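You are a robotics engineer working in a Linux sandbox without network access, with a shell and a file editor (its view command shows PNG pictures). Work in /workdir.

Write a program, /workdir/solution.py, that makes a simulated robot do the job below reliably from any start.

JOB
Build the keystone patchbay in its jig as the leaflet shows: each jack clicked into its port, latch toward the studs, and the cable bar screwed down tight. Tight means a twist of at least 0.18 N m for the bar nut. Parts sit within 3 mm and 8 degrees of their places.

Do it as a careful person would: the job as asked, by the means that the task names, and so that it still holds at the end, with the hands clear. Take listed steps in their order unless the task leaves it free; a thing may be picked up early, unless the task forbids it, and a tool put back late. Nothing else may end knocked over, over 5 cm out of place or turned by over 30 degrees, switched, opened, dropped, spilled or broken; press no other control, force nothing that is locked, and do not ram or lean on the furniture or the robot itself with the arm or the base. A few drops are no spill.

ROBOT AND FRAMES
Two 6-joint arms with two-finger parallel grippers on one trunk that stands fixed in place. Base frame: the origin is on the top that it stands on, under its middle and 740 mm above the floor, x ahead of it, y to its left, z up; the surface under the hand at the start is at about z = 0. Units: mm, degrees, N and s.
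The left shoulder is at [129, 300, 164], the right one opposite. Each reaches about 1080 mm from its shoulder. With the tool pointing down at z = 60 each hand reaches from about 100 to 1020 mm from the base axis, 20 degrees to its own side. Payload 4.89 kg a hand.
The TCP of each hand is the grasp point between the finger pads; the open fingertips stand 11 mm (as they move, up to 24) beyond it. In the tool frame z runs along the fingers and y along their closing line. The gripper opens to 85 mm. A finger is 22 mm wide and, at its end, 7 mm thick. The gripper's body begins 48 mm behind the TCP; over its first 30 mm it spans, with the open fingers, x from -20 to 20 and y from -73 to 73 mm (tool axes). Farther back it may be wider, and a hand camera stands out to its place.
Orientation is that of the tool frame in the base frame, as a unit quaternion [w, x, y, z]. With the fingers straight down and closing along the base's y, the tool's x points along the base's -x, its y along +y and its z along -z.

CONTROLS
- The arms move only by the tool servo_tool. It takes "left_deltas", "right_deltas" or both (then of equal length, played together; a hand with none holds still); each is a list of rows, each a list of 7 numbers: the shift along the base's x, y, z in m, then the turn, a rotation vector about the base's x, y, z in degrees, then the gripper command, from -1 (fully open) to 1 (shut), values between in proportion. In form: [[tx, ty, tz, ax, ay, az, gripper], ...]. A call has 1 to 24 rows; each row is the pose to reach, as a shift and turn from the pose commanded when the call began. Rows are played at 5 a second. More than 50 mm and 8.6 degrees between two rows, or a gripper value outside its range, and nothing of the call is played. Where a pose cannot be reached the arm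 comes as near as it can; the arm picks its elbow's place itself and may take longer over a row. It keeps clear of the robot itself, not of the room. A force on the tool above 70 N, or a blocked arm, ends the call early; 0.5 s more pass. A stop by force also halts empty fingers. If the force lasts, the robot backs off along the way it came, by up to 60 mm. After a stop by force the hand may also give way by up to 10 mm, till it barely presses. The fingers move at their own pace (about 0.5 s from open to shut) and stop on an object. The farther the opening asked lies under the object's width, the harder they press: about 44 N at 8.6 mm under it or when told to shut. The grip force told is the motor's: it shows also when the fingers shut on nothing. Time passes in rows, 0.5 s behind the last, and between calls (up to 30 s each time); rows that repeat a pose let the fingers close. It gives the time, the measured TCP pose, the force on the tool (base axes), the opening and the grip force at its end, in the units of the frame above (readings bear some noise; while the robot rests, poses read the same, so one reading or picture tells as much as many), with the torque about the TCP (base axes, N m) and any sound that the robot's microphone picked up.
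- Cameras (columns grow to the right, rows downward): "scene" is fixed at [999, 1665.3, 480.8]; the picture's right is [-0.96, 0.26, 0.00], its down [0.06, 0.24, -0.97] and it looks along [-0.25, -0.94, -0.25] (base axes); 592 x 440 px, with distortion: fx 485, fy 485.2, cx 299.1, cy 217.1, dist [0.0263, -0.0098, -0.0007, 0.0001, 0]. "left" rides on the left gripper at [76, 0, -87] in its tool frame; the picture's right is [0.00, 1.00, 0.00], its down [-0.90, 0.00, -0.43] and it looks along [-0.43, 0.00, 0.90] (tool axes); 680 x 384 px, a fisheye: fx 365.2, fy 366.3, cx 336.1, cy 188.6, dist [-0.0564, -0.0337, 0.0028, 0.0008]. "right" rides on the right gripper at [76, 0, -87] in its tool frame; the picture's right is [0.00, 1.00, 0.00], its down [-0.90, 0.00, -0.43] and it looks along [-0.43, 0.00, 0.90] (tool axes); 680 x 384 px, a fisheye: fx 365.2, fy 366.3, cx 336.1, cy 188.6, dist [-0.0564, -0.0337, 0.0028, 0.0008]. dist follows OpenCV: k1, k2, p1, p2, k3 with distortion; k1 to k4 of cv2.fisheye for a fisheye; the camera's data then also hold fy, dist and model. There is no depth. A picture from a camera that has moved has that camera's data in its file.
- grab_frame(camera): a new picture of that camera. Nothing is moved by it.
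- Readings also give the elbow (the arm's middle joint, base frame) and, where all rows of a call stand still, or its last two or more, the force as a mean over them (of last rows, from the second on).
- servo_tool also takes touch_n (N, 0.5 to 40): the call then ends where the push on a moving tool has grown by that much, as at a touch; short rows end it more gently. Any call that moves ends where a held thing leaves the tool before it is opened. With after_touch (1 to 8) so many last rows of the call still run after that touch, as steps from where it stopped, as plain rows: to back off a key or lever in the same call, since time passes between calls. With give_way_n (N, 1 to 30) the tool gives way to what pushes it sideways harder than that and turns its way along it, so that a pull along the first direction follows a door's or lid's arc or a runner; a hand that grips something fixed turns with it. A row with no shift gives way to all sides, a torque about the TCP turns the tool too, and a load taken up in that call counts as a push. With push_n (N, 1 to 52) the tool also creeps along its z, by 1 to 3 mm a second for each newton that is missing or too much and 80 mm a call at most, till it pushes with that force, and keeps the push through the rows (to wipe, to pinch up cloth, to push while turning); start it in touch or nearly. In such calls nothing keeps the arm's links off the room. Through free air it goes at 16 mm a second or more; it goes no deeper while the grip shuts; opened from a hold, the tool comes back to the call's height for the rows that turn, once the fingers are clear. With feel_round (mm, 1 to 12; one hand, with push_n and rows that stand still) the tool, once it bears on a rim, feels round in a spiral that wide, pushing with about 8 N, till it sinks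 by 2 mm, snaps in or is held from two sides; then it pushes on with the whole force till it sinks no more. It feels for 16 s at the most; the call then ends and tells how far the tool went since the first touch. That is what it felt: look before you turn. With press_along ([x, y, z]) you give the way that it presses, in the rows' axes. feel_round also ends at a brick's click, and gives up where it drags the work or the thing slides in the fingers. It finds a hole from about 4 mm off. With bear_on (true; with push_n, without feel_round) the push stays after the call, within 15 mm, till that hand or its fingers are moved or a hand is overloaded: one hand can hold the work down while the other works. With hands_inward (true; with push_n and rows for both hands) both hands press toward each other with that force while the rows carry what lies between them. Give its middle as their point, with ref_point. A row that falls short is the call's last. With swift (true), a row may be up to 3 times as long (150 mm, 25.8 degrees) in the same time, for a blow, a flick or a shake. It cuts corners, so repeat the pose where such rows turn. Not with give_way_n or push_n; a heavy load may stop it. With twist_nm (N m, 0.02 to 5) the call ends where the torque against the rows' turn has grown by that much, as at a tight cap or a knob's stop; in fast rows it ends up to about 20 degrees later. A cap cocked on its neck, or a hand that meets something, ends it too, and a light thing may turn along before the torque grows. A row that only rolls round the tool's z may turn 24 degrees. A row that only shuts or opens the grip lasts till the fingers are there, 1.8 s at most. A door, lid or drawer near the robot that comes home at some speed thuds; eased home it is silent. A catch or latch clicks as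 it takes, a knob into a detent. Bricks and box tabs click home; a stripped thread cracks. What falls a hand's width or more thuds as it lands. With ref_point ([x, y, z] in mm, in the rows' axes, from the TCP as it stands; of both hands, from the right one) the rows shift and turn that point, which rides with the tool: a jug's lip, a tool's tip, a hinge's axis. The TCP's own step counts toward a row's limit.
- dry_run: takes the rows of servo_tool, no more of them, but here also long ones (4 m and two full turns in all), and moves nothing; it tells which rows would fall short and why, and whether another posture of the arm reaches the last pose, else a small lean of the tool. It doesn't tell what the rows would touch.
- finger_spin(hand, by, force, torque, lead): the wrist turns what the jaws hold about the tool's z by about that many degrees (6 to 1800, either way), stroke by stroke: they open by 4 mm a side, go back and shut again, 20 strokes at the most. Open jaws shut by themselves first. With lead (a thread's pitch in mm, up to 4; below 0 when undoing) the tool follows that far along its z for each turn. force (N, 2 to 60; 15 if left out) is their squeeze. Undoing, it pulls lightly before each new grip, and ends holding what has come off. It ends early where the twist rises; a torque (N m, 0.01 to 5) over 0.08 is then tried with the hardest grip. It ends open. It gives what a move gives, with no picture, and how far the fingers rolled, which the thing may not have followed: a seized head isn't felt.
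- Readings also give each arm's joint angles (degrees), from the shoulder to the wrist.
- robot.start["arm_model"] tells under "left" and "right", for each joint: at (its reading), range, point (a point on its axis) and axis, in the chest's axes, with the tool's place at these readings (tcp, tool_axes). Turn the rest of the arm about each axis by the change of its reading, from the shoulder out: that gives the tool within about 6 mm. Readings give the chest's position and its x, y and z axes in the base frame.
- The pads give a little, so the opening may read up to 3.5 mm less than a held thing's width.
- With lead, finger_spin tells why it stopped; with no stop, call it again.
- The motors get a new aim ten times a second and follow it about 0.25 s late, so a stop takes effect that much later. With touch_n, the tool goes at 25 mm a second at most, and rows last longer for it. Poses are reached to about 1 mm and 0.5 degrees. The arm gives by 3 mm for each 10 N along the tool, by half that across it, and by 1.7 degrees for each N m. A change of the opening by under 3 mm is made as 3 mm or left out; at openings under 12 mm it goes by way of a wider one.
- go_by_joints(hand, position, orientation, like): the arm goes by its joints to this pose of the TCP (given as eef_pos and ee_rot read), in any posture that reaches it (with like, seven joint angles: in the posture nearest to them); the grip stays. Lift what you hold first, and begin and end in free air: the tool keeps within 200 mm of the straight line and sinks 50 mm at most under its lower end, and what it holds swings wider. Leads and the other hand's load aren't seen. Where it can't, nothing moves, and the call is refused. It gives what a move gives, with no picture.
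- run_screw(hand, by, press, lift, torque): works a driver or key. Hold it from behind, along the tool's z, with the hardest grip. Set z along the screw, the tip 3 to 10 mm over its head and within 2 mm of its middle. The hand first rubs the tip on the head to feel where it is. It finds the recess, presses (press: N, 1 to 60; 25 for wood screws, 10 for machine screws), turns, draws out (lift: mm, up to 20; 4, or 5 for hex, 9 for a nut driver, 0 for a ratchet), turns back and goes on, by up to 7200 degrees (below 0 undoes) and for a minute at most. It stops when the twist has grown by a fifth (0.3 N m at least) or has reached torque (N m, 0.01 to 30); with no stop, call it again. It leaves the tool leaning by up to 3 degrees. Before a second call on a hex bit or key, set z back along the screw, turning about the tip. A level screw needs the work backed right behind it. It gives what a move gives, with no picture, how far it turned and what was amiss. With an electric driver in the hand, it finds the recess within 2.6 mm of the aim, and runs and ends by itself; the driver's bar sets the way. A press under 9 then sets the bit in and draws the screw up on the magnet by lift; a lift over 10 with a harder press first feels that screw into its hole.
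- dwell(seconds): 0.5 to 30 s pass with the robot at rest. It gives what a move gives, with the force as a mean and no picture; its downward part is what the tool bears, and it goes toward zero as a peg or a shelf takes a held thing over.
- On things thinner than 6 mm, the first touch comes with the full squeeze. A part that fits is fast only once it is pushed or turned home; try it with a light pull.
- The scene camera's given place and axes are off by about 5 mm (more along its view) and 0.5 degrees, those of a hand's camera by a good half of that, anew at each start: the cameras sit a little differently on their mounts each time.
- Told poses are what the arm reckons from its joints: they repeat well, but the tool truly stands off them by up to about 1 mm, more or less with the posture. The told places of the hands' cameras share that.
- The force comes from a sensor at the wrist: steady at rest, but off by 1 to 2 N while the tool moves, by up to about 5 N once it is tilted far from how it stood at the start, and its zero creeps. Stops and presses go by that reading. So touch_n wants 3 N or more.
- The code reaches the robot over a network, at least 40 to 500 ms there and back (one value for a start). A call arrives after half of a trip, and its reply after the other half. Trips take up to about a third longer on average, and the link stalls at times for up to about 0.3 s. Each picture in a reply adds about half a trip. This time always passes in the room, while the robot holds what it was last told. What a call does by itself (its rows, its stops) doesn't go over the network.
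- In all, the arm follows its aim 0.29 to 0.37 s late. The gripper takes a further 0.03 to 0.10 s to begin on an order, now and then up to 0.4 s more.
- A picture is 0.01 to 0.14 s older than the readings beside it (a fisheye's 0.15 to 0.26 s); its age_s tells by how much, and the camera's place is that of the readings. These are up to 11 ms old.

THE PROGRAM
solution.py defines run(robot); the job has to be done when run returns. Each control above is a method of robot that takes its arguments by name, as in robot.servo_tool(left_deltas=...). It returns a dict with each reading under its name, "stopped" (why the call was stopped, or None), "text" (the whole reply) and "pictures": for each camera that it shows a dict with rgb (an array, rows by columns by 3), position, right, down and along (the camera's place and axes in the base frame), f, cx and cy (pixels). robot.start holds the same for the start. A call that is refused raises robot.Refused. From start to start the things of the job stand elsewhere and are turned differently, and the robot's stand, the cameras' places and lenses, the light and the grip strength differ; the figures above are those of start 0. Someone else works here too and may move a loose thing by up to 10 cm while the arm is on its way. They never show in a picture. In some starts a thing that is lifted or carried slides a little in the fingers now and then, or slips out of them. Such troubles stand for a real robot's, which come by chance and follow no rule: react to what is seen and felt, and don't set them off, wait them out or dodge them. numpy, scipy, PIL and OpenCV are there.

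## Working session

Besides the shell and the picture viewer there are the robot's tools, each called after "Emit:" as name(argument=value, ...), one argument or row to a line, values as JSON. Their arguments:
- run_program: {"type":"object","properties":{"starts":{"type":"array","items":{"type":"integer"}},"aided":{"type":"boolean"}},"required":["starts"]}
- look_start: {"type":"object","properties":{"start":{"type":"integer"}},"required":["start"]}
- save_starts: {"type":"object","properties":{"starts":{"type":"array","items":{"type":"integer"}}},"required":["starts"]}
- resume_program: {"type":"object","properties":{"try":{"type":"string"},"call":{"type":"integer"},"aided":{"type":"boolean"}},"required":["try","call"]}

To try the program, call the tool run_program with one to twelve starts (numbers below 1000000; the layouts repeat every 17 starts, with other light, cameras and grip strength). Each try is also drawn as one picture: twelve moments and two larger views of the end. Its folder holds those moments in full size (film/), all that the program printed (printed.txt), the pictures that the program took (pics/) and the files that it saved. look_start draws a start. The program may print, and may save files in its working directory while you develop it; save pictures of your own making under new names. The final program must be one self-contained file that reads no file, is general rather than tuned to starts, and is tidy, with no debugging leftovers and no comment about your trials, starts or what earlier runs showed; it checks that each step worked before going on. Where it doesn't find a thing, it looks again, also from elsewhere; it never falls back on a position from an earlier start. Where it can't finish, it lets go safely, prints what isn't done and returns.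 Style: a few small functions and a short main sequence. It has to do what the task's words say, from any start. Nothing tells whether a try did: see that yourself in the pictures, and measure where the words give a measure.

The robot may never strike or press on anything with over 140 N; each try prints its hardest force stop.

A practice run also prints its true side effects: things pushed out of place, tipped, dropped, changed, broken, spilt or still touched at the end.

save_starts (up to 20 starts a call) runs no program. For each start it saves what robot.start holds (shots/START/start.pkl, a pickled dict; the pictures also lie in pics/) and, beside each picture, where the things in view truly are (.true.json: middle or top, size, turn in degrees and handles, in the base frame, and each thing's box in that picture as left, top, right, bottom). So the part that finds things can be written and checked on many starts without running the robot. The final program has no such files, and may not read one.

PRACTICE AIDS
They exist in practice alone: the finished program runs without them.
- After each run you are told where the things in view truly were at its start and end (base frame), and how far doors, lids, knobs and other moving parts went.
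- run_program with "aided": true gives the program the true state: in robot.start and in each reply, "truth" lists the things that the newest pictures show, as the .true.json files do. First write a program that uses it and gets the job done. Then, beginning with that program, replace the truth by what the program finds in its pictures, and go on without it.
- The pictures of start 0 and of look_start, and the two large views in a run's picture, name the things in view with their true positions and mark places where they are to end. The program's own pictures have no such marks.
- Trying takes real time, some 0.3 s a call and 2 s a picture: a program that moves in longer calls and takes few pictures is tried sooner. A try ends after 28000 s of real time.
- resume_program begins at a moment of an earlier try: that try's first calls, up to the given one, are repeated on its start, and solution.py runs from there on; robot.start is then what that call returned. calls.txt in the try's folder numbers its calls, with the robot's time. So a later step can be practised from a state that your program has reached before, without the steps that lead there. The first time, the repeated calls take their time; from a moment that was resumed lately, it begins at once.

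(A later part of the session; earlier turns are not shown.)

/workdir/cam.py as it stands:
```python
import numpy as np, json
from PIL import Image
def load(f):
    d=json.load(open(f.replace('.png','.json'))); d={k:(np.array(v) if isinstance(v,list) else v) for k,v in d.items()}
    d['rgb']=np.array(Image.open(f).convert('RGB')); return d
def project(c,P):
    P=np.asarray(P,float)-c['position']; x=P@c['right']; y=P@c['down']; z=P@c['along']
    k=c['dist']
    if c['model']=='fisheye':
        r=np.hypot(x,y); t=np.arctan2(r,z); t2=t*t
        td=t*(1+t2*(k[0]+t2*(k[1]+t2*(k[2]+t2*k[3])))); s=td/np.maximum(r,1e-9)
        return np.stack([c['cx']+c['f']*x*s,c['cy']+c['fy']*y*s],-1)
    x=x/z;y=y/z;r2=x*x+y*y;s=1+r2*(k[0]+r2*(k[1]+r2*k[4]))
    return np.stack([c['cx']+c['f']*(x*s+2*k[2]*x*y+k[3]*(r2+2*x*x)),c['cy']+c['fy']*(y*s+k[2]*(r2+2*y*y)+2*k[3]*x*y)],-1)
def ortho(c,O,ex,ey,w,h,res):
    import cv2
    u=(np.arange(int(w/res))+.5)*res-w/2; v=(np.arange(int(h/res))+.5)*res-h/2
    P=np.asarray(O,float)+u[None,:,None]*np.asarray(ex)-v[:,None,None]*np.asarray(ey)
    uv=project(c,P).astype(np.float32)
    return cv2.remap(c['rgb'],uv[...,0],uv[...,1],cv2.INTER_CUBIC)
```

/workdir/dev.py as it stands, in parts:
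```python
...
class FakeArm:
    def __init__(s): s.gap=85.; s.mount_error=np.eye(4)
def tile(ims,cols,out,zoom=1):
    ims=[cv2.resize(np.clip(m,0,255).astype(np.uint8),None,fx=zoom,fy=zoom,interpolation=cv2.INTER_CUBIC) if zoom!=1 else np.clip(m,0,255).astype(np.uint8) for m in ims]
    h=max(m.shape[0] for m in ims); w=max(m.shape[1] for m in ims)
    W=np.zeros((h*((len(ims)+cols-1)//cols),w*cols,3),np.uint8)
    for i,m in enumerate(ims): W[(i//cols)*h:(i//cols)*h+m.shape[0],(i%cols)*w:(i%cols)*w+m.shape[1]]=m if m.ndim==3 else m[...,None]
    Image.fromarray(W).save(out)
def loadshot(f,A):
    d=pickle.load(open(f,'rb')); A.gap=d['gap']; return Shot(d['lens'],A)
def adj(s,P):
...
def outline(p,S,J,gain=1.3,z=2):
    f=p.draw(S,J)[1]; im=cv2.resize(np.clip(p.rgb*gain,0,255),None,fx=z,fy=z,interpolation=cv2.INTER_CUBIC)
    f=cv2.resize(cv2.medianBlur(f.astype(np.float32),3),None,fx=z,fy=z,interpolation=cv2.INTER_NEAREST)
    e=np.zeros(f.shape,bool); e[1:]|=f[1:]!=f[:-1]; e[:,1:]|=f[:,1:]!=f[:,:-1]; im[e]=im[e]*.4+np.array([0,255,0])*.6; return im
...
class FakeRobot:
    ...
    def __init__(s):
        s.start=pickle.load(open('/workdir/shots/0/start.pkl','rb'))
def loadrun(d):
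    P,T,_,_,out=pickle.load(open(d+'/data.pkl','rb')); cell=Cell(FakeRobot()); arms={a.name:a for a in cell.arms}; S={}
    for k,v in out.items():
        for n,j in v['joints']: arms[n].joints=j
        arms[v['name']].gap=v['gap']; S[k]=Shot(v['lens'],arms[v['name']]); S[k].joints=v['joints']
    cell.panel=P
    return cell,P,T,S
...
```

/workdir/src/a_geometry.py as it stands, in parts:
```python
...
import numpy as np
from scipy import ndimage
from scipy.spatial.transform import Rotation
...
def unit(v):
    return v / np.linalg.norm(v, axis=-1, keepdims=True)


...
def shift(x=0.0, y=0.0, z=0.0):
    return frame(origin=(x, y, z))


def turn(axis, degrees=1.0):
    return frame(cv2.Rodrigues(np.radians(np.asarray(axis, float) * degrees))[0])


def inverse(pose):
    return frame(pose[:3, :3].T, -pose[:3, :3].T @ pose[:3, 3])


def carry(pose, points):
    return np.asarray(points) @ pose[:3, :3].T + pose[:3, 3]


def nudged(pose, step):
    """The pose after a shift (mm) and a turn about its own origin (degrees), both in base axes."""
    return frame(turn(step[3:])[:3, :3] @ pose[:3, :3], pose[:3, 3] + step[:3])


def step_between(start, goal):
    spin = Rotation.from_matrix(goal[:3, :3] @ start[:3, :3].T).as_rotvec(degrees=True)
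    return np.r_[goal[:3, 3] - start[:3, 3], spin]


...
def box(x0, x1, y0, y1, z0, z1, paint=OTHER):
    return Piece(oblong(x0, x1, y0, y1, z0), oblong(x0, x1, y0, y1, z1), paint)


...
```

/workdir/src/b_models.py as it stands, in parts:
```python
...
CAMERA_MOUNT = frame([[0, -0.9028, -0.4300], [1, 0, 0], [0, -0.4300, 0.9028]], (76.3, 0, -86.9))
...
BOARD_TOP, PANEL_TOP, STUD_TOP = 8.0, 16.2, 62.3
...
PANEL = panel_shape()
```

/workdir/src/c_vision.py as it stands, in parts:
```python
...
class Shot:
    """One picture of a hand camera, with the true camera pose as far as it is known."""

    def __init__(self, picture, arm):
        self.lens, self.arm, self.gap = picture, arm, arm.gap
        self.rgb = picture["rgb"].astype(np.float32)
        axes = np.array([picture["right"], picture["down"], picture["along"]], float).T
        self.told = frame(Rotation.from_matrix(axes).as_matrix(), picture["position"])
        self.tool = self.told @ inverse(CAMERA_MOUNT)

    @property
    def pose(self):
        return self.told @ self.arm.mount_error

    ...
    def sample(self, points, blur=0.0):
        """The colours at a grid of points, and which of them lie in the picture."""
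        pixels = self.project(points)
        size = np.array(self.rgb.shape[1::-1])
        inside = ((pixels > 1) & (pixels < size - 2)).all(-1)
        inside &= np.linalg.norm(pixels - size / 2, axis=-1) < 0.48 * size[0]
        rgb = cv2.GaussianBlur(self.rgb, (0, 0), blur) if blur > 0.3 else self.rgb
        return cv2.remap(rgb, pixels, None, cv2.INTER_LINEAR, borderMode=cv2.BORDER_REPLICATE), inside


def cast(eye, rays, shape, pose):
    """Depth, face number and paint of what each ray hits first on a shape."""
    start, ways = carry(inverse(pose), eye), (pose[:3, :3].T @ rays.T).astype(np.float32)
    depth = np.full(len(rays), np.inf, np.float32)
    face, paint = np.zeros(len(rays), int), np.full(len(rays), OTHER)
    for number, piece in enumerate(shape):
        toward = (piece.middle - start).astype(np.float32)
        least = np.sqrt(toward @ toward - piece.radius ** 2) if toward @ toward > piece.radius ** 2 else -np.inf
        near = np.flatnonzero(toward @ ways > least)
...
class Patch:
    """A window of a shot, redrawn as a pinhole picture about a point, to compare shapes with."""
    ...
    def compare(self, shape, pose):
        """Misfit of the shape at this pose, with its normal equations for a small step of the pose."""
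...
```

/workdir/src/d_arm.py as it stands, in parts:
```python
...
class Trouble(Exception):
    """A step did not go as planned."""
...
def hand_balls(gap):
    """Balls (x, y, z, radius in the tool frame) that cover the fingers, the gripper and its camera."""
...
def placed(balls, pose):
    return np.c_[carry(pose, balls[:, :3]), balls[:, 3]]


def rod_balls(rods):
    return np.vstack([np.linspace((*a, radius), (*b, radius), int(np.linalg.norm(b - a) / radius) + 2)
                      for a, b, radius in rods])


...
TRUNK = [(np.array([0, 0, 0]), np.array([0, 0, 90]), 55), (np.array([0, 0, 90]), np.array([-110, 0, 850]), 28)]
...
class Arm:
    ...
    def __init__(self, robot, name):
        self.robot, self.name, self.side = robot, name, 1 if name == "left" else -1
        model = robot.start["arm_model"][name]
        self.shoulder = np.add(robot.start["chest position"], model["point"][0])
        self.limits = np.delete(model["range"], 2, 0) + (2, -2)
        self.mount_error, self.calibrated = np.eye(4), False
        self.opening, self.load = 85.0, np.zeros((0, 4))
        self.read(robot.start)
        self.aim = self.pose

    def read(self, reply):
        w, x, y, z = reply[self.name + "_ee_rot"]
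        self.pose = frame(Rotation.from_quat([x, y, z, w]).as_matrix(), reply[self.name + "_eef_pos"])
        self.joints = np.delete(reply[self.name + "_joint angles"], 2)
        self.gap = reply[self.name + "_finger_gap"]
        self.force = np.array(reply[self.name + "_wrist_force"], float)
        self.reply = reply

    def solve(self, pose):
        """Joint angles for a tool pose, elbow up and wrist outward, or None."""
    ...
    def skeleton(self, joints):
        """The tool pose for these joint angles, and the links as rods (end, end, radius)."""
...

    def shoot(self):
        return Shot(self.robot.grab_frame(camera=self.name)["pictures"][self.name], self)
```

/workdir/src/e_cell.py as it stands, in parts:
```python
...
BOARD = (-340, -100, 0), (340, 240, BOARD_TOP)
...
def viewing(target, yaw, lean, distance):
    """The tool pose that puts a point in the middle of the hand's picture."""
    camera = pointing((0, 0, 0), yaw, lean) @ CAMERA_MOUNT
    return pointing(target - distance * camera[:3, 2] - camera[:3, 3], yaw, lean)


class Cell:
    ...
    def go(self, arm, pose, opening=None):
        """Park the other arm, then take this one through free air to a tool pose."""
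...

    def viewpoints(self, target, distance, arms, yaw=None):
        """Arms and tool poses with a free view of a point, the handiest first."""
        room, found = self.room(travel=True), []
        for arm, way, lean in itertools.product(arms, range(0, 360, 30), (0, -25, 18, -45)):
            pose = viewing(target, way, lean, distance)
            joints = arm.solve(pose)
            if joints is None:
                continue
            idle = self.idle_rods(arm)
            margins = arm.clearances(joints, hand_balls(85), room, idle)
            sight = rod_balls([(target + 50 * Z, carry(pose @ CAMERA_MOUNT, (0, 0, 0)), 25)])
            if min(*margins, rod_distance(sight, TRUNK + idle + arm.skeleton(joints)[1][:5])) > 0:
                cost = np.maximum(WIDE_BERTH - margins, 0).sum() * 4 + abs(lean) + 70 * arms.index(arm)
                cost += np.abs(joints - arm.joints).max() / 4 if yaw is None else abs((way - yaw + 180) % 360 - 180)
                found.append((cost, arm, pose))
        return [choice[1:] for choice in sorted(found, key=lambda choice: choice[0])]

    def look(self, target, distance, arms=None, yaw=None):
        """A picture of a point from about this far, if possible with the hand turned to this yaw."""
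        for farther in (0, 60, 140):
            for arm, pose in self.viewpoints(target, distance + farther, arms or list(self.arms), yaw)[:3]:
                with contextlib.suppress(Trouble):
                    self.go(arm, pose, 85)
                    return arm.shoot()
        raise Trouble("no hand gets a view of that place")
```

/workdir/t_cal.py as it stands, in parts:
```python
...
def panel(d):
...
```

View /workdir/v/a.png

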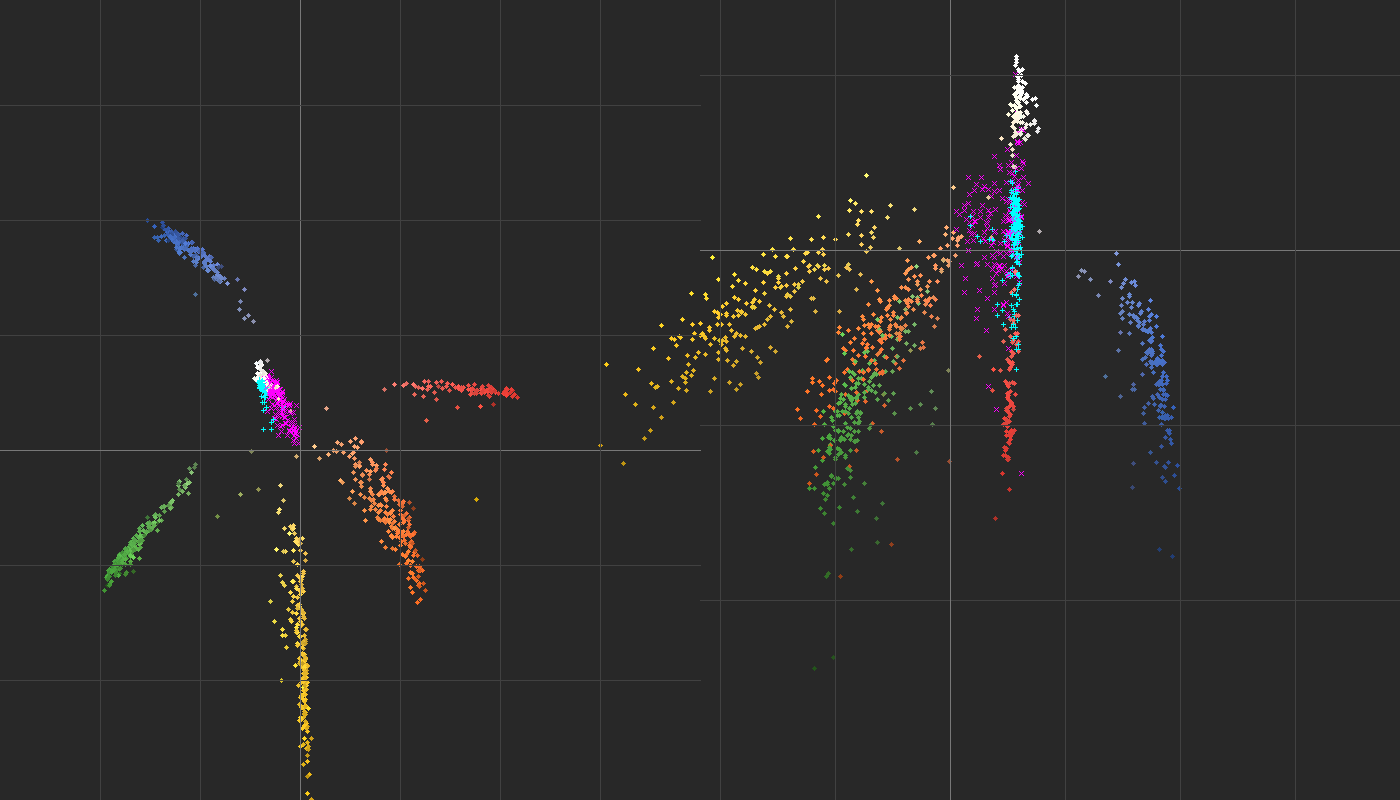

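```bash
cd /workdir; cat > t_find.py <<'E'
from dev import *
NEUTRAL_WOOD=np.array([1.22,1.0,0.72])
def plane(pose,xs,ys,step,z):
    x,y=np.meshgrid(np.arange(*xs,step),np.arange(*ys,step)); return carry(pose,np.stack([x,y,0*x+z],-1))
def hidden(eye,points,balls):
    toward=balls[:,:3]-eye; least=np.sqrt(np.maximum((toward**2).sum(1)-balls[:,3]**2,0)); k=least>balls[:,3]
    return (unit(points-eye)@toward[k].T>least[k]).any(-1)
def blockers(cell,s):
    arms={a.name:a for a in cell.arms}
    return np.vstack([placed(hand_balls(85),s.tool)+[0,0,0,3],rod_balls(TRUNK)]+[rod_balls(arms[n].skeleton(j)[1][:6]) for n,j in s.joints])
def top(cell,s,g):
    rgb,ins=s.sample(g); h=hidden(s.pose[:3,3],g[::4,::4],blockers(cell,s))
    return rgb,ins&(cv2.resize(h.astype(np.float32),ins.shape[::-1])==0)
def features(rgb):
    l=np.log(rgb+8); return np.stack([l[...,1],2*(l[...,0]-l[...,2])],-1).astype(np.float32)
def spot(cell,s):
    g=plane(np.eye(4),(-300,1100),(-900,900),4,12); rgb,seen=top(cell,s,g); f=features(rgb); f[~seen]=f[seen].mean(0)
    best=(-1,)
    for yaw in range(0,360,4):
        x,y,_=np.moveaxis(plane(turn(Z,-yaw),(-160,161),(-160,161),4,0),-1,0)
        t=np.where((y>-100)[...,None],(200,164,115),(165,170,168)).astype(float)
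        t[(abs(x)<128)&(abs(y)<28)]=60; t[(abs(x+112)<9)&(abs(y+18)<6)]=(220,180,40)
        r=cv2.matchTemplate(f,features(t),cv2.TM_CCOEFF_NORMED); _,m,_,(c,rw)=cv2.minMaxLoc(r)
        if m>best[0]: best=(m,shift(*g[rw+40,c+40,:2])@turn(Z,yaw))
    return best
def mount_slope(s,P):
    R=s.pose[:3,:3]; J=np.zeros((6,6)); J[:3,:3]=J[3:,3:]=-R; J[:3,3:]=np.radians(np.cross(P[:3,3]-s.pose[:3,3],R.T)).T
    return np.c_[np.eye(6),J]
def calib(arm,P,shots,scales,mount=.1):
    for sc in scales:
        pr=np.r_[1e-3,1e-3,1e6,1e7,1e7,1e-3,[mount]*3,[100*mount]*3]; H=np.diag(pr); g=-pr*np.r_[np.zeros(6),step_between(np.eye(4),arm.mount_error)]; tot=0;n=0
        for s in shots:
            for x in (-95,0,95):
                p=Patch(s,carry(P,[x,0,16]),(95,90),sc,[([box(-300,300,-100,200,0,8)],P)],P[:3,0])
                if p.inside.mean()>.4:
                    m,h,b=p.compare(PANEL,P); J=mount_slope(s,P); H+=J.T@h@J; g+=J.T@b; tot+=m; n+=1
        d=1.3*np.linalg.solve(H,g); P=nudged(P,d[:6]); arm.mount_error=arm.mount_error@nudged(np.eye(4),d[6:])
    return P,tot/n,np.abs(d).max()
if __name__=='__main__':
  C={}
  for r in sorted(glob.glob('runs/01[89]_*')):
    cell,P,T,S=loadrun(r); t0=time.time(); m,Q=spot(cell,S['o0']); print(r[-2:],round(m,2),step_between(P,Q)[[0,1,5]],round(time.time()-t0,1),end=' ')
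    Q,m,d=calib(cell.arms[0],Q,[S['o0']],[.3]*5+[.5]*3,1e6); print(step_between(P,Q)[[0,1,5]],round(m),round(d,2))
    for a in cell.arms:
        t0=time.time(); sh=[s for k,s in S.items() if k[:2]=='c'+a.name[0]]
        Q,m,d=calib(a,Q,sh,[.5]*4+[1]*4+[1.6]*3)
        w=[]
        for s in sh:
            rgb,seen=top(cell,s,plane(Q,(-330,330),(-90,230),5,8)); w.append(np.median(rgb[seen],0))
        w=np.array(w); C[r,a.name]=(a.mount_error,Q,np.median(w,0))
        print('   ',a.name[0],step_between(P,Q)[[0,1,5]],step_between(np.eye(4),a.mount_error),round(m),round(d,2),round(time.time()-t0),np.ptp(np.log(w/w[:,1:2]),axis=0)[[0,2]],w[:,1].round())
  pickle.dump(C,open('cal.pkl','wb'))
E
python3 t_find.py
```

```text
17 0.81 [-6.08 -3.92 -1.  ] 0.8 [-4.32 -3.93 -0.04] 3281 0.04
    l [ 0.   -0.63  0.43] [ 1.23  4.41  8.11  0.34 -0.17 -0.54] 2716 1.37 1 [0.   0.01] [153. 171. 178. 159.]
    r [-0.43  0.38  0.37] [-2.07 -0.22 -2.46 -0.23  0.43 -0.05] 2292 0.05 1 [0.01 0.02] [186. 172. 191. 185.]
21 0.75 [-3.08 -0.92 -1.  ] 0.8 [-2.83 -2.63 -0.08] 2439 0.01
    l [ 0.04 -0.55  0.14] [-1.5   0.16 -3.45 -0.38  0.06 -0.26] 1954 0.2 1 [0.01 0.01] [129. 139. 147. 136.]
    r [-0.15  0.24  0.34] [ 1.23  0.18  4.27 -0.04 -0.21 -0.42] 2327 0.03 1 [0.02 0.01] [156. 153. 168. 143.]
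18 0.81 [ 1.92 -3.92 -1.  ] 0.8 [ 4.01 -5.32 -0.35] 3486 0.01
    l [ 1.08 -0.42  0.21] [ 1.15 -0.21  4.49  0.13  0.45 -0.56] 2657 0.73 1 [0.01 0.03] [174. 162. 167. 178.]
    r [ 0.09 -0.05  0.41] [-0.22  1.63 -3.71 -0.    0.19 -0.3 ] 1754 0.05 1 [0.01 0.01] [139. 145. 145. 137.]
19 0.78 [ 1.92  0.08 -1.  ] 0.8 [4.01 0.93 0.18] 3295 0.01
    l [0.63 0.13 0.14] [-0.51 -1.54  1.03  0.18  0.27 -0.  ] 2008 0.08 1 [0.01 0.03] [157. 149. 160. 155.]
    r [0.01 0.8  0.38] [-0.06 -0.79  5.01 -0.2   0.5  -0.36] 2146 0.02 1 [0.   0.02] [148. 142. 148. 132.]
20 0.77 [-2.08  4.08 -1.  ] 0.8 [-2.82  0.76 -0.44] 3852 0.0
    l [ 0.55  0.67 -0.18] [-0.1   0.02 -1.07 -0.3  -0.33 -0.13] 2626 0.04 1 [0.01 0.01] [165. 164. 182. 170.]
    r [0.23 1.05 0.82] [-3.08 -0.24  1.41 -0.3   0.46 -0.74] 2768 0.04 1 [0.01 0.01] [162. 150. 156. 154.]
22 0.68 [-3.08 -0.92 -1.  ] 0.8 [-2.73 -1.65 -0.41] 3063 0.01
    l [ 0.1  -0.28  0.3 ] [-3.87  1.62  1.12 -0.13  0.47 -0.74] 2054 0.02 1 [0.01 0.02] [129. 133. 131. 132.]
    r [ 0.11 -0.99  0.23] [-1.84 -2.24 -6.6  -0.05  0.49 -0.04] 2230 0.73 1 [0.01 0.01] [147. 142. 140. 139.]
23 0.8 [ 1.92 -3.92 -1.  ] 0.8 [ 1.6  -3.69 -0.08] 3447 0.01
    l [ 0.32 -0.72  0.65] [ 0.89 -1.38  3.55 -0.05  0.43 -0.73] 2466 0.04 1 [0.02 0.02] [158. 176. 183. 168.]
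    r [-0.04 -0.57  0.35] [ 1.01 -0.07 -2.75  0.05  0.25 -0.19] 2161 0.05 1 [0.01 0.03] [163. 162. 161. 158.]
24 0.74 [-3.08 -0.92 -1.  ] 0.8 [-3.78 -0.95  0.06] 3429 0.02
    l [ 0.43 -0.58  0.53] [-3.7  -0.48  2.16 -0.32  0.23 -0.7 ] 2078 0.02 1 [0.02 0.02] [147. 143. 151. 157.]
    r [-0.72 -0.43  0.94] [-2.7   0.42 -5.78 -0.16  0.66 -0.89] 2142 0.07 1 [0.01 0.02] [156. 150. 161. 157.]
25 0.78 [-2.08 -3.92 -1.  ] 0.8 [-0.84 -3.47 -0.19] 3544 0.02
    l [0.1  0.24 0.09] [ 1.31  0.57  5.27 -0.13  0.12 -0.24] 2483 0.02 1 [0.01 0.02] [152. 153. 169. 164.]
    r [0.3  0.06 0.18] [ 2.98 -0.57  2.69 -0.18  0.04 -0.14] 2459 0.03 1 [0.   0.01] [150. 164. 171. 148.]
27 0.74 [ 0.92 -0.92 -1.  ] 0.8 [ 0.58 -1.68  0.2 ] 3909 0.01
    l [ 0.62  0.14 -0.05] [-1.68 -2.62  7.28 -0.39  0.23  0.19] 2664 0.04 1 [0.01 0.02] [193. 184. 190. 182.]
    r [-1.5   0.94  0.9 ] [-0.53 -1.58  2.97 -0.21  0.32 -1.11] 2244 0.04 1 [0.01 0.02] [172. 174. 178. 166.]
28 0.77 [-2.08 -3.92 -1.  ] 0.8 [ 0.48 -4.5  -0.02] 3375 0.03
    l [ 0.09 -0.51 -0.11] [-0.34 -2.99  6.18 -0.55  0.25  0.12] 2253 0.04 1 [0.01 0.02] [149. 146. 166. 157.]
    r [0.15 0.28 0.69] [ 0.36  3.14  3.15 -0.11  0.4  -0.43] 2809 0.03 1 [0.01 0.02] [162. 166. 190. 153.]
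29 0.74 [-2.08 -7.92 -1.  ] 0.8 [-1.89 -6.37 -0.3 ] 3317 0.01
    l [-1.76 -0.37 -0.74] [-1.56  1.79  2.78 -0.14  0.63  0.72] 3872 0.47 1 [0.01 0.02] [185. 190. 197. 168.]
    r [-0.48  0.82  0.83] [-0.85 -1.97  4.71 -0.36  0.24 -0.61] 2656 0.04 1 [0.02 0.02] [170. 176. 184. 161.]
30 0.71 [ 8.92 -4.92 -1.  ] 0.8 [ 8.86 -4.16  0.06] 3857 0.02
    l [ 1.75  0.53 -4.15] [ 4.55  3.75 -2.06  0.65 -0.73  3.99] 4321 0.37 1 [0.   0.01] [197. 169. 188. 199.]
    r [-0.22 -0.49  0.19] [-0.19  0.59  7.09  0.    0.04 -0.35] 3062 0.75 1 [0.02 0.04] [179. 183. 194. 195.]
31 0.66 [-3.08 -0.92 -1.  ] 0.8 [-1.68 -2.6   0.15] 3738 0.01
    l [ 0.85 -0.39  0.85] [-2.19 -1.64  4.91 -0.45  0.5  -0.62] 2397 0.03 1 [0.   0.02] [160. 157. 167. 167.]
    r [0.39 0.12 0.06] [ 1.51  0.6  -3.5  -0.02  0.21  0.04] 2708 0.06 1 [0.01 0.02] [140. 148. 144. 140.]
```

```bash
cd /workdir; python3 - <<'E'
s=open('src/c_vision.py').read()
s=s.replace('''    def __init__(self, picture, arm):
        self.lens, self.arm, self.gap = picture, arm, arm.gap
''','''    def __init__(self, picture, arm, rods):
        self.lens, self.arm, self.gap = picture, arm, arm.gap
''')
s=s.replace('''        self.tool = self.told @ inverse(CAMERA_MOUNT)
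''','''        self.tool = self.told @ inverse(CAMERA_MOUNT)
        self.blockers = np.vstack([placed(hand_balls(round(self.gap)), self.tool) + (0, 0, 0, 3), rod_balls(rods)])
''')
s=s.replace('''borderMode=cv2.BORDER_REPLICATE), inside

''','''borderMode=cv2.BORDER_REPLICATE), inside

    def top_view(self, points):
        """The colours at a grid of points, and which of them are in the picture and not behind the robot."""
        rgb, inside = self.sample(points)
        toward, radius = self.blockers[:, :3] - self.pose[:3, 3], self.blockers[:, 3]
        tangent = np.sqrt(np.maximum((toward ** 2).sum(1) - radius ** 2, 0))
        hidden = unit(points[::4, ::4] - self.pose[:3, 3]) @ toward[tangent > radius].T > tangent[tangent > radius]
        return rgb, inside & (cv2.resize(hidden.any(-1).astype(np.float32), inside.shape[::-1]) == 0)

''',1)
s+='''

def holding(give, axes=np.eye(3)):
    """The stiffness that lets a pose give by about so many mm and degrees along and about these axes."""
    both = np.kron(np.eye(2), axes)
    return both @ np.diag(1 / np.square(give)) @ both.T


def refine(shape, start, patches, stiffness, rounds=12):
    """The pose near start at which a shape fits the patches best, and the misfit there."""
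    pose = start
    for _ in range(rounds):
        misfit, normal, pull = map(sum, zip(*(patch.compare(shape, pose) for patch in patches)))
        step = 1.3 * np.linalg.solve(normal + stiffness, pull - stiffness @ step_between(start, pose))
        pose = nudged(pose, step)
        if np.abs(step).max() < 0.06:
            break
    return pose, misfit
'''
open('src/c_vision.py','w').write(s)
s=open('src/d_arm.py').read()
s=s.replace('''
    def shoot(self):
        return Shot(self.robot.grab_frame(camera=self.name)["pictures"][self.name], self)
''','')
s=s.replace("self.mount_error, self.calibrated = np.eye(4), False","self.mount_error, self.wood = np.eye(4), None")
open('src/d_arm.py','w').write(s)
s=open('src/e_cell.py').read()
s=s.replace("return arm.shoot()","return self.shoot(arm)")
s=s.replace('''    def viewpoints(''','''    def shoot(self, arm):
        rods = TRUNK + [rod for each in self.arms for rod in each.skeleton(each.joints)[1][:6]]
        return Shot(self.robot.grab_frame(camera=arm.name)["pictures"][arm.name], arm, rods)

    def viewpoints(''')
open('src/e_cell.py','w').write(s)
s=open('dev.py').read()
s=s.replace("Shot(v['lens'],arms[v['name']])","Shot(v['lens'],arms[v['name']],TRUNK+[r for a in cell.arms for r in a.skeleton(a.joints)[1][:6]])").replace("Shot(d['lens'],A)","Shot(d['lens'],A,TRUNK)")
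open('dev.py','w').write(s)
E
cat > src/f_panel.py <<'E'


# ---------------------------------------------------------------- finding the panel

ON_THE_FLAT = 30, 30, 1e-3, 1e-3, 1e-3, 30
MOUNT_PLAY = 3, 3, 3, 0.1, 0.1, 0.1


def plane(xs, ys, step, z=0.0):
    x, y = np.meshgrid(np.arange(*xs, step), np.arange(*ys, step))
    return np.stack([x, y, np.full(x.shape, z)], -1)


def spot_panel(shot):
    """How much something in a shot looks like the dark panel near the edge of its board, and its pose."""
    def shades(rgb):
        light = np.log(rgb + 8)
        return np.stack([light[..., 1], 2 * (light[..., 0] - light[..., 2])], -1).astype(np.float32)

    points = plane((-400, 1100), (-1100, 1100), 4, BOARD_TOP)
    rgb, seen = shot.top_view(points)
    view, found = shades(np.where(seen[..., None], rgb, rgb[seen].mean(0))), []
    for yaw in range(0, 360, 4):
        x, y, _ = np.moveaxis(carry(turn(Z, -yaw), plane((-160, 161), (-160, 161), 4)), -1, 0)
        pattern = np.where((y > BOARD[0][1])[..., None], (200, 164, 115), (165, 170, 168))
        pattern[(abs(x) < 128) & (abs(y) < 28)] = 60
        _, match, _, (column, row) = cv2.minMaxLoc(cv2.matchTemplate(view, shades(pattern), cv2.TM_CCOEFF_NORMED))
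        found.append((match, shift(*points[row + 40, column + 40, :2]) @ turn(Z, yaw)))
    return max(found, key=lambda choice: choice[0])


def panel_patches(cell, shot, scale, places=(-95, 0, 95), extra=()):
    scene = [([box(*np.ravel(BOARD, "F"))], cell.panel), *extra]
    patches = [Patch(shot, carry(cell.panel, (x, 0, PANEL_TOP)), (95, 90 + 10 / scale), scale, scene, cell.panel[:3, 0])
               for x in places]
    return [patch for patch in patches if patch.inside.mean() > 0.4]


def find_panel(cell):
    """Look down on the table from high up until the panel is seen."""
    for bearing in (45, 0, -45, 90, -90):
        target = carry(turn(Z, bearing), (540, 0, 0))
        with contextlib.suppress(Trouble):
            arm = next(arm for arm in cell.arms if (arm.side > 0) == (bearing > 0))
            cell.go(arm, viewing(target, bearing, -25, 560))
            shot = cell.shoot(arm)
            match, pose = spot_panel(shot)
            if match > 0.55:
                cell.panel = pose
                for scale in (0.3, 0.5):
                    cell.panel, _ = refine(PANEL, cell.panel, panel_patches(cell, shot, scale), holding(ON_THE_FLAT))
                return
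    raise Trouble("the panel was not found")


def adjust_mount(cell, arm, shots):
    """Find the panel's pose and the camera's true seat on the hand that agree with all of the shots."""
    for scale in (0.25, 0.5, 1, 1.6):
        for _ in range(15):
            normal = linalg.block_diag(holding(ON_THE_FLAT), holding(MOUNT_PLAY))
            pull = -normal @ np.r_[np.zeros(6), step_between(np.eye(4), arm.mount_error)]
            for shot in shots:
                axes, lever = shot.pose[:3, :3], cell.panel[:3, 3] - shot.pose[:3, 3]
                seeming = np.c_[np.eye(6), -np.kron(np.eye(2), axes)]
                seeming[:3, 9:] = np.radians(np.cross(lever, axes.T)).T
                for patch in panel_patches(cell, shot, scale):
                    _, patch_normal, patch_pull = patch.compare(PANEL, cell.panel)
                    normal, pull = normal + seeming.T @ patch_normal @ seeming, pull + seeming.T @ patch_pull
            step = 1.3 * np.linalg.solve(normal, pull)
            cell.panel, arm.mount_error = nudged(cell.panel, step[:6]), arm.mount_error @ nudged(np.eye(4), step[6:])
            if np.abs(step).max() < 0.06 / scale:
                break
    views = [shot.top_view(carry(cell.panel, plane((-330, 330), (-90, 230), 5, BOARD_TOP))) for shot in shots]
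    arm.wood = np.median(np.vstack([rgb[seen] for rgb, seen in views]), axis=0)
E
sed -i 's/^from scipy import ndimage$/from scipy import linalg, ndimage/' src/a_geometry.py
cat > t_find.py <<'E'
from dev import *
C={}
for r in sorted(glob.glob('runs/01[89]_*')):
    cell,P,T,S=loadrun(r); t0=time.time(); m,cell.panel=spot_panel(S['o0'])
    for scale in (0.3, 0.5):
        cell.panel, _ = refine(PANEL, cell.panel, panel_patches(cell, S['o0'], scale), holding(ON_THE_FLAT))
    print(r[-2:],round(m,2),step_between(P,cell.panel)[[0,1,5]],round(time.time()-t0,1))
    for a in cell.arms:
        t0=time.time(); sh=[s for k,s in S.items() if k[:2]=='c'+a.name[0]]
        adjust_mount(cell,a,sh); Q=cell.panel; C[r,a.name]=(a.mount_error,Q,a.wood)
        e=np.array([step_between(Q,refine(PANEL,Q,panel_patches(cell,s,1.6),holding(ON_THE_FLAT))[0])[[0,1,5]] for s in S.values() if s.arm is a and s in sh])
        print('   ',a.name[0],step_between(P,Q)[[0,1,5]],step_between(np.eye(4),a.mount_error),round(time.time()-t0),abs(e).max(0))
pickle.dump(C,open('cal.pkl','wb'))
E
python3 t_find.py
```

```text
17 0.8 [-4.42 -4.06  0.04] 1.4
    l [0.65 0.03 0.37] [ 0.14  2.46  9.57 -0.24  0.05 -0.4 ] 4 [0.16 0.11 0.03]
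    r [-0.43  0.38  0.36] [-2.05 -0.21 -2.49 -0.23  0.43 -0.05] 3 [0.11 0.14 0.03]
21 0.73 [-2.84 -2.75 -0.04] 1.3
    l [ 0.05 -0.57  0.17] [-1.51  0.19 -3.5  -0.37  0.06 -0.28] 4 [0.06 0.1  0.03]
    r [-0.13  0.22  0.31] [ 1.22  0.18  4.23 -0.04 -0.21 -0.39] 3 [0.13 0.28 0.02]
18 0.8 [ 3.93 -5.39 -0.27] 1.3
    l [ 0.91 -0.32  0.23] [ 0.88 -0.74  4.33  0.04  0.5  -0.55] 4 [0.16 0.11 0.02]
    r [ 0.12 -0.09  0.36] [-0.2   1.62 -3.72 -0.01  0.18 -0.25] 3 [0.09 0.12 0.07]
19 0.77 [3.9  0.88 0.26] 1.3
    l [0.6  0.12 0.12] [-0.51 -1.55  1.04  0.18  0.27  0.01] 4 [0.1  0.07 0.04]
    r [0.05 0.75 0.31] [-0.01 -0.79  5.   -0.2   0.49 -0.3 ] 3 [0.03 0.11 0.07]
20 0.75 [-2.94  0.75 -0.36] 1.2
    l [ 0.51  0.67 -0.21] [-0.17  0.02 -1.02 -0.31 -0.31 -0.09] 4 [0.13 0.1  0.02]
    r [0.3  0.96 0.69] [-2.96 -0.25  1.37 -0.3   0.43 -0.63] 5 [0.13 0.1  0.05]
22 0.66 [-2.8  -1.79 -0.37] 1.3
    l [ 0.01 -0.22  0.17] [-3.73  1.61  1.15 -0.13  0.43 -0.63] 4 [0.15 0.08 0.01]
    r [ 0.28 -1.05  0.07] [-1.34 -2.28 -6.91 -0.05  0.38  0.11] 3 [0.05 0.09 0.04]
23 0.78 [ 1.53 -3.75 -0.  ] 1.3
    l [ 0.24 -0.68  0.55] [ 0.99 -1.4   3.6  -0.05  0.4  -0.65] 4 [0.2  0.04 0.04]
    r [-0.02 -0.58  0.32] [ 1.   -0.07 -2.74  0.05  0.25 -0.17] 3 [0.13 0.16 0.08]
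24 0.73 [-3.75 -1.06  0.13] 1.2
    l [ 0.35 -0.52  0.43] [-3.61 -0.51  2.18 -0.33  0.21 -0.6 ] 4 [0.1  0.13 0.03]
    r [-0.65 -0.48  0.84] [-2.49  0.37 -5.8  -0.17  0.61 -0.8 ] 3 [0.13 0.09 0.06]
25 0.76 [-1.02 -3.6  -0.12] 1.2
    l [0.04 0.26 0.03] [ 1.34  0.59  5.34 -0.13  0.11 -0.19] 4 [0.13 0.04 0.2 ]
    r [0.3  0.03 0.16] [ 2.98 -0.58  2.65 -0.19  0.03 -0.11] 3 [0.17 0.2  0.08]
27 0.73 [ 0.53 -1.81  0.25] 1.3
    l [ 0.6   0.11 -0.02] [-1.84 -2.6   7.31 -0.39  0.27  0.19] 4 [0.21 0.09 0.04]
    r [-1.44  0.88  0.82] [-0.46 -1.63  2.95 -0.22  0.3  -1.03] 3 [0.04 0.1  0.04]
28 0.76 [ 0.37 -4.63  0.02] 1.2
    l [ 0.09 -0.52 -0.1 ] [-0.41 -2.99  6.21 -0.55  0.26  0.12] 3 [0.11 0.2  0.04]
    r [0.18 0.25 0.64] [ 0.44  3.13  3.13 -0.11  0.38 -0.4 ] 3 [0.07 0.22 0.05]
29 0.73 [-1.96 -6.4  -0.24] 1.2
    l [0.33 0.33 0.29] [-0.4   0.62 -2.53 -0.49  0.4  -0.4 ] 4 [0.09 0.04 0.03]
    r [-0.45  0.78  0.79] [-0.82 -2.    4.71 -0.37  0.24 -0.57] 3 [0.11 0.06 0.03]
30 0.71 [ 8.82 -4.24  0.12] 1.2
    l [ 0.16 -1.    0.38] [ 1.25 -1.8  -4.59  0.21  0.72 -0.2 ] 4 [0.05 0.02 0.02]
    r [-0.31 -0.37  0.45] [-0.49  0.51  6.95 -0.01  0.12 -0.51] 3 [0.18 0.06 0.03]
31 0.64 [-1.7  -2.71  0.19] 1.3
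    l [ 0.76 -0.36  0.76] [-2.14 -1.63  4.97 -0.45  0.48 -0.54] 4 [0.26 0.49 0.11]
    r [ 1.36  0.03 -0.86] [ 0.76 -1.2  -0.4  -0.51  0.37  0.94] 8 [1.54 1.45 0.16]
```

```bash
cd /workdir; cat > t2.py <<'E'
from dev import *
cell,P,T,S=loadrun('runs/019_start31'); a=cell.arms[1]
sh=[s for k,s in S.items() if k[:2]=='cr']; ims=[]
for sc in (.25,.5,1):
    for s in sh:
        ps=panel_patches(cell,s,sc); print(sc,len(ps),step_between(P,refine(PANEL,P,ps,holding(ON_THE_FLAT),30)[0])[[0,1,5]],end=' | ')
    print()
C=pickle.load(open('cal.pkl','rb')); a.mount_error,cell.panel,_=C['runs/019_start31','right']
for s in sh:
    for p in panel_patches(cell,s,1.4): ims.append(outline(p,PANEL,cell.panel,1.3,1))
tile(ims,6,'v/a.png',1.3)
E
python3 t2.py
```

```text
0.25 3 [1.34 2.79 0.01] | 0.25 3 [-3.09  1.26 -0.41] | 0.25 3 [-0.57 -3.54 -0.42] | 0.25 3 [ 3.33 -2.13 -0.53] | 
0.5 3 [0.9  3.41 0.23] | 0.5 3 [-4.3  -1.47 -0.16] | 0.5 3 [-0.11 -3.14 -0.23] | 0.5 3 [ 1.68 -0.94  0.07] | 
1 3 [0.62 3.18 0.14] | 1 3 [-3.92 -1.97 -0.02] | 1 3 [ 0.1  -3.19 -0.07] | 1 3 [ 0.97 -0.55 -0.  ] | 
```

View /workdir/v/a.png

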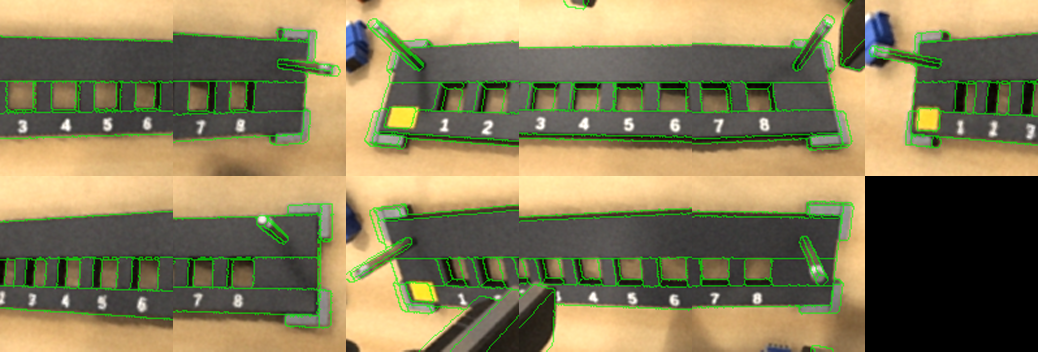

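```bash
cd /workdir; python3 - <<'E'
s=open('src/f_panel.py').read()
s=s[:s.index('def adjust_mount')]+'''def adjust_mount(cell, arm, shots, scale):
    """Make the panel's pose and the camera's seat on the hand agree with all of the shots; the misfit left."""
    for _ in range(12):
        normal, misfits = linalg.block_diag(holding(ON_THE_FLAT), holding(MOUNT_PLAY)), []
        pull = -normal @ np.r_[np.zeros(6), step_between(np.eye(4), arm.mount_error)]
        for shot in shots:
            axes, lever = shot.pose[:3, :3], cell.panel[:3, 3] - shot.pose[:3, 3]
            seeming = np.c_[np.eye(6), -np.kron(np.eye(2), axes)]
            seeming[:3, 9:] = np.radians(np.cross(lever, axes.T)).T
            for patch in panel_patches(cell, shot, scale):
                misfit, patch_normal, patch_pull = patch.compare(PANEL, cell.panel)
                normal, pull = normal + seeming.T @ patch_normal @ seeming, pull + seeming.T @ patch_pull
                misfits.append(misfit / patch.inside.mean())
        step = 1.3 * np.linalg.solve(normal, pull)
        cell.panel, arm.mount_error = nudged(cell.panel, step[:6]), arm.mount_error @ nudged(np.eye(4), step[6:])
        if np.abs(step).max() < 0.06 / scale:
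            break
    return np.mean(misfits)


def calibrate(cell, arm, shots):
    """Learn from views of the panel how an arm's camera sits and how the wooden board looks to it."""
    rough, results = cell.panel, []
    for coarsest in (0.25, 0.35, 0.5):
        cell.panel, arm.mount_error = rough, np.eye(4)
        misfits = [adjust_mount(cell, arm, shots, scale) for scale in (coarsest, 0.7, 1.4)]
        results.append((misfits[-1], cell.panel, arm.mount_error))
    _, cell.panel, arm.mount_error = min(results, key=lambda result: result[0])
    views = [shot.top_view(carry(cell.panel, plane((-330, 330), (-90, 230), 5, BOARD_TOP))) for shot in shots]
    arm.wood = np.median(np.vstack([rgb[seen] for rgb, seen in views]), axis=0)
    return [round(r[0]) for r in results]
'''
open('src/f_panel.py','w').write(s)
E
sed -i 's/adjust_mount(cell,a,sh);/mm=calibrate(cell,a,sh);/; s/abs(e).max(0))/abs(e).max(0),mm)/' t_find.py; python3 t_find.py | grep -v '^[0-9]' | cut -c1-130
cat >> dev.py <<'E'
def loadcal(r):
    cell,P,T,S=loadrun(r); C=pickle.load(open('/workdir/cal.pkl','rb'))
    for a in cell.arms: a.mount_error,cell.panel,a.wood=C[r,a.name]
    return cell,P,T,S
RUNS=sorted(glob.glob('runs/01[89]_*'))
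E
```

```text
    l [0.64 0.05 0.35] [ 0.14  2.45  9.65 -0.24  0.06 -0.38] 7 [0.14 0.1  0.02] [2135, 2132, 2132]
    r [-0.45  0.36  0.37] [-2.02 -0.21 -2.47 -0.23  0.42 -0.05] 6 [0.09 0.12 0.03] [2512, 2513, 2513]
    l [ 0.04 -0.58  0.17] [-1.51  0.2  -3.45 -0.37  0.06 -0.29] 8 [0.05 0.09 0.03] [2120, 2121, 2121]
    r [-0.16  0.2   0.31] [ 1.18  0.22  4.26 -0.03 -0.2  -0.39] 6 [0.16 0.31 0.02] [2410, 2415, 2410]
    l [ 0.94 -0.34  0.27] [ 0.88 -0.75  4.38  0.04  0.51 -0.6 ] 8 [0.16 0.1  0.02] [2371, 2369, 2369]
    r [ 0.09 -0.11  0.37] [-0.09  1.61 -3.73 -0.01  0.16 -0.26] 7 [0.13 0.12 0.07] [1927, 1927, 1927]
    l [0.61 0.11 0.14] [-0.5  -1.53  1.08  0.19  0.27 -0.01] 8 [0.1  0.06 0.03] [2180, 2180, 2180]
    r [0.04 0.72 0.29] [ 0.07 -0.83  5.05 -0.21  0.47 -0.28] 6 [0.03 0.12 0.07] [2239, 2239, 2238]
    l [ 0.53  0.65 -0.18] [-0.19  0.05 -0.99 -0.3  -0.31 -0.13] 8 [0.12 0.09 0.03] [2798, 2801, 2803]
    r [0.25 0.97 0.74] [-2.95 -0.24  1.41 -0.29  0.43 -0.67] 7 [0.15 0.1  0.04] [2788, 2788, 2788]
    l [ 0.   -0.23  0.18] [-3.73  1.64  1.18 -0.13  0.43 -0.64] 7 [0.13 0.08 0.02] [2122, 2121, 2121]
    r [ 0.27 -1.07  0.05] [-1.23 -2.27 -6.91 -0.05  0.36  0.12] 7 [0.06 0.09 0.04] [2368, 2367, 2368]
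    l [ 0.25 -0.68  0.57] [ 1.05 -1.42  3.65 -0.06  0.39 -0.66] 8 [0.2  0.07 0.03] [2529, 2533, 2532]
    r [-0.03 -0.61  0.3 ] [ 1.03 -0.07 -2.74  0.05  0.25 -0.15] 6 [0.11 0.14 0.08] [2370, 2372, 2372]
    l [ 0.34 -0.52  0.42] [-3.55 -0.51  2.21 -0.33  0.2  -0.6 ] 6 [0.09 0.12 0.03] [2154, 2153, 2153]
    r [-0.66 -0.51  0.82] [-2.43  0.38 -5.79 -0.17  0.6  -0.79] 6 [0.11 0.11 0.06] [2355, 2355, 2355]
    l [0.05 0.24 0.05] [ 1.38  0.58  5.37 -0.13  0.1  -0.22] 7 [0.13 0.04 0.2 ] [2587, 2592, 2588]
    r [0.27 0.04 0.2 ] [ 2.96 -0.54  2.68 -0.18  0.04 -0.14] 5 [0.21 0.21 0.08] [2563, 2563, 2563]
    l [ 0.6   0.11 -0.03] [-1.71 -2.61  7.36 -0.39  0.24  0.18] 6 [0.22 0.09 0.05] [2720, 2717, 2719]
    r [-1.45  0.85  0.78] [-0.39 -1.6   2.98 -0.22  0.28 -1.  ] 5 [0.05 0.12 0.05] [2460, 2459, 2459]
    l [ 0.07 -0.52 -0.11] [-0.34 -3.01  6.26 -0.56  0.25  0.12] 5 [0.11 0.18 0.05] [2397, 2395, 2395]
    r [0.15 0.23 0.65] [ 0.48  3.1   3.15 -0.12  0.37 -0.4 ] 5 [0.09 0.24 0.04] [3017, 3015, 3009]
    l [0.33 0.32 0.31] [-0.38  0.62 -2.49 -0.49  0.39 -0.42] 7 [0.08 0.06 0.03] [2548, 2549, 2549]
    r [-0.46  0.76  0.77] [-0.78 -2.    4.76 -0.37  0.23 -0.55] 5 [0.12 0.05 0.03] [2696, 2696, 2696]
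    l [ 0.17 -1.01  0.41] [ 1.28 -1.79 -4.56  0.21  0.72 -0.23] 7 [0.06 0.02 0.02] [2588, 2590, 2589]
    r [-0.33 -0.36  0.48] [-0.53  0.48  7.   -0.02  0.13 -0.53] 6 [0.18 0.04 0.03] [2868, 2868, 2868]
    l [ 0.75 -0.35  0.75] [-2.13 -1.61  5.02 -0.44  0.48 -0.54] 7 [0.24 0.49 0.1 ] [2448, 2448, 2451]
    r [0.37 0.08 0.06] [ 1.54  0.64 -3.55 -0.01  0.21  0.05] 7 [0.77 0.24 0.1 ] [3131, 2882, 2882]
```

```bash
cd /workdir; cat > t3.py <<'E'
from dev import *
ims=[]
for r in RUNS[::2]:
    cell,P,T,S=loadcal(r)
    for i,t in enumerate(T):
        if f'p{i}_0' in S: ims.append(Patch(S[f'p{i}_0'],np.array(t['centre']),(56,56),1.9).rgb)
    while len(ims)%12: ims.append(ims[-1]*0)
tile(ims,12,'v/a.png')
E
python3 t3.py
```

```text
(no output)
```

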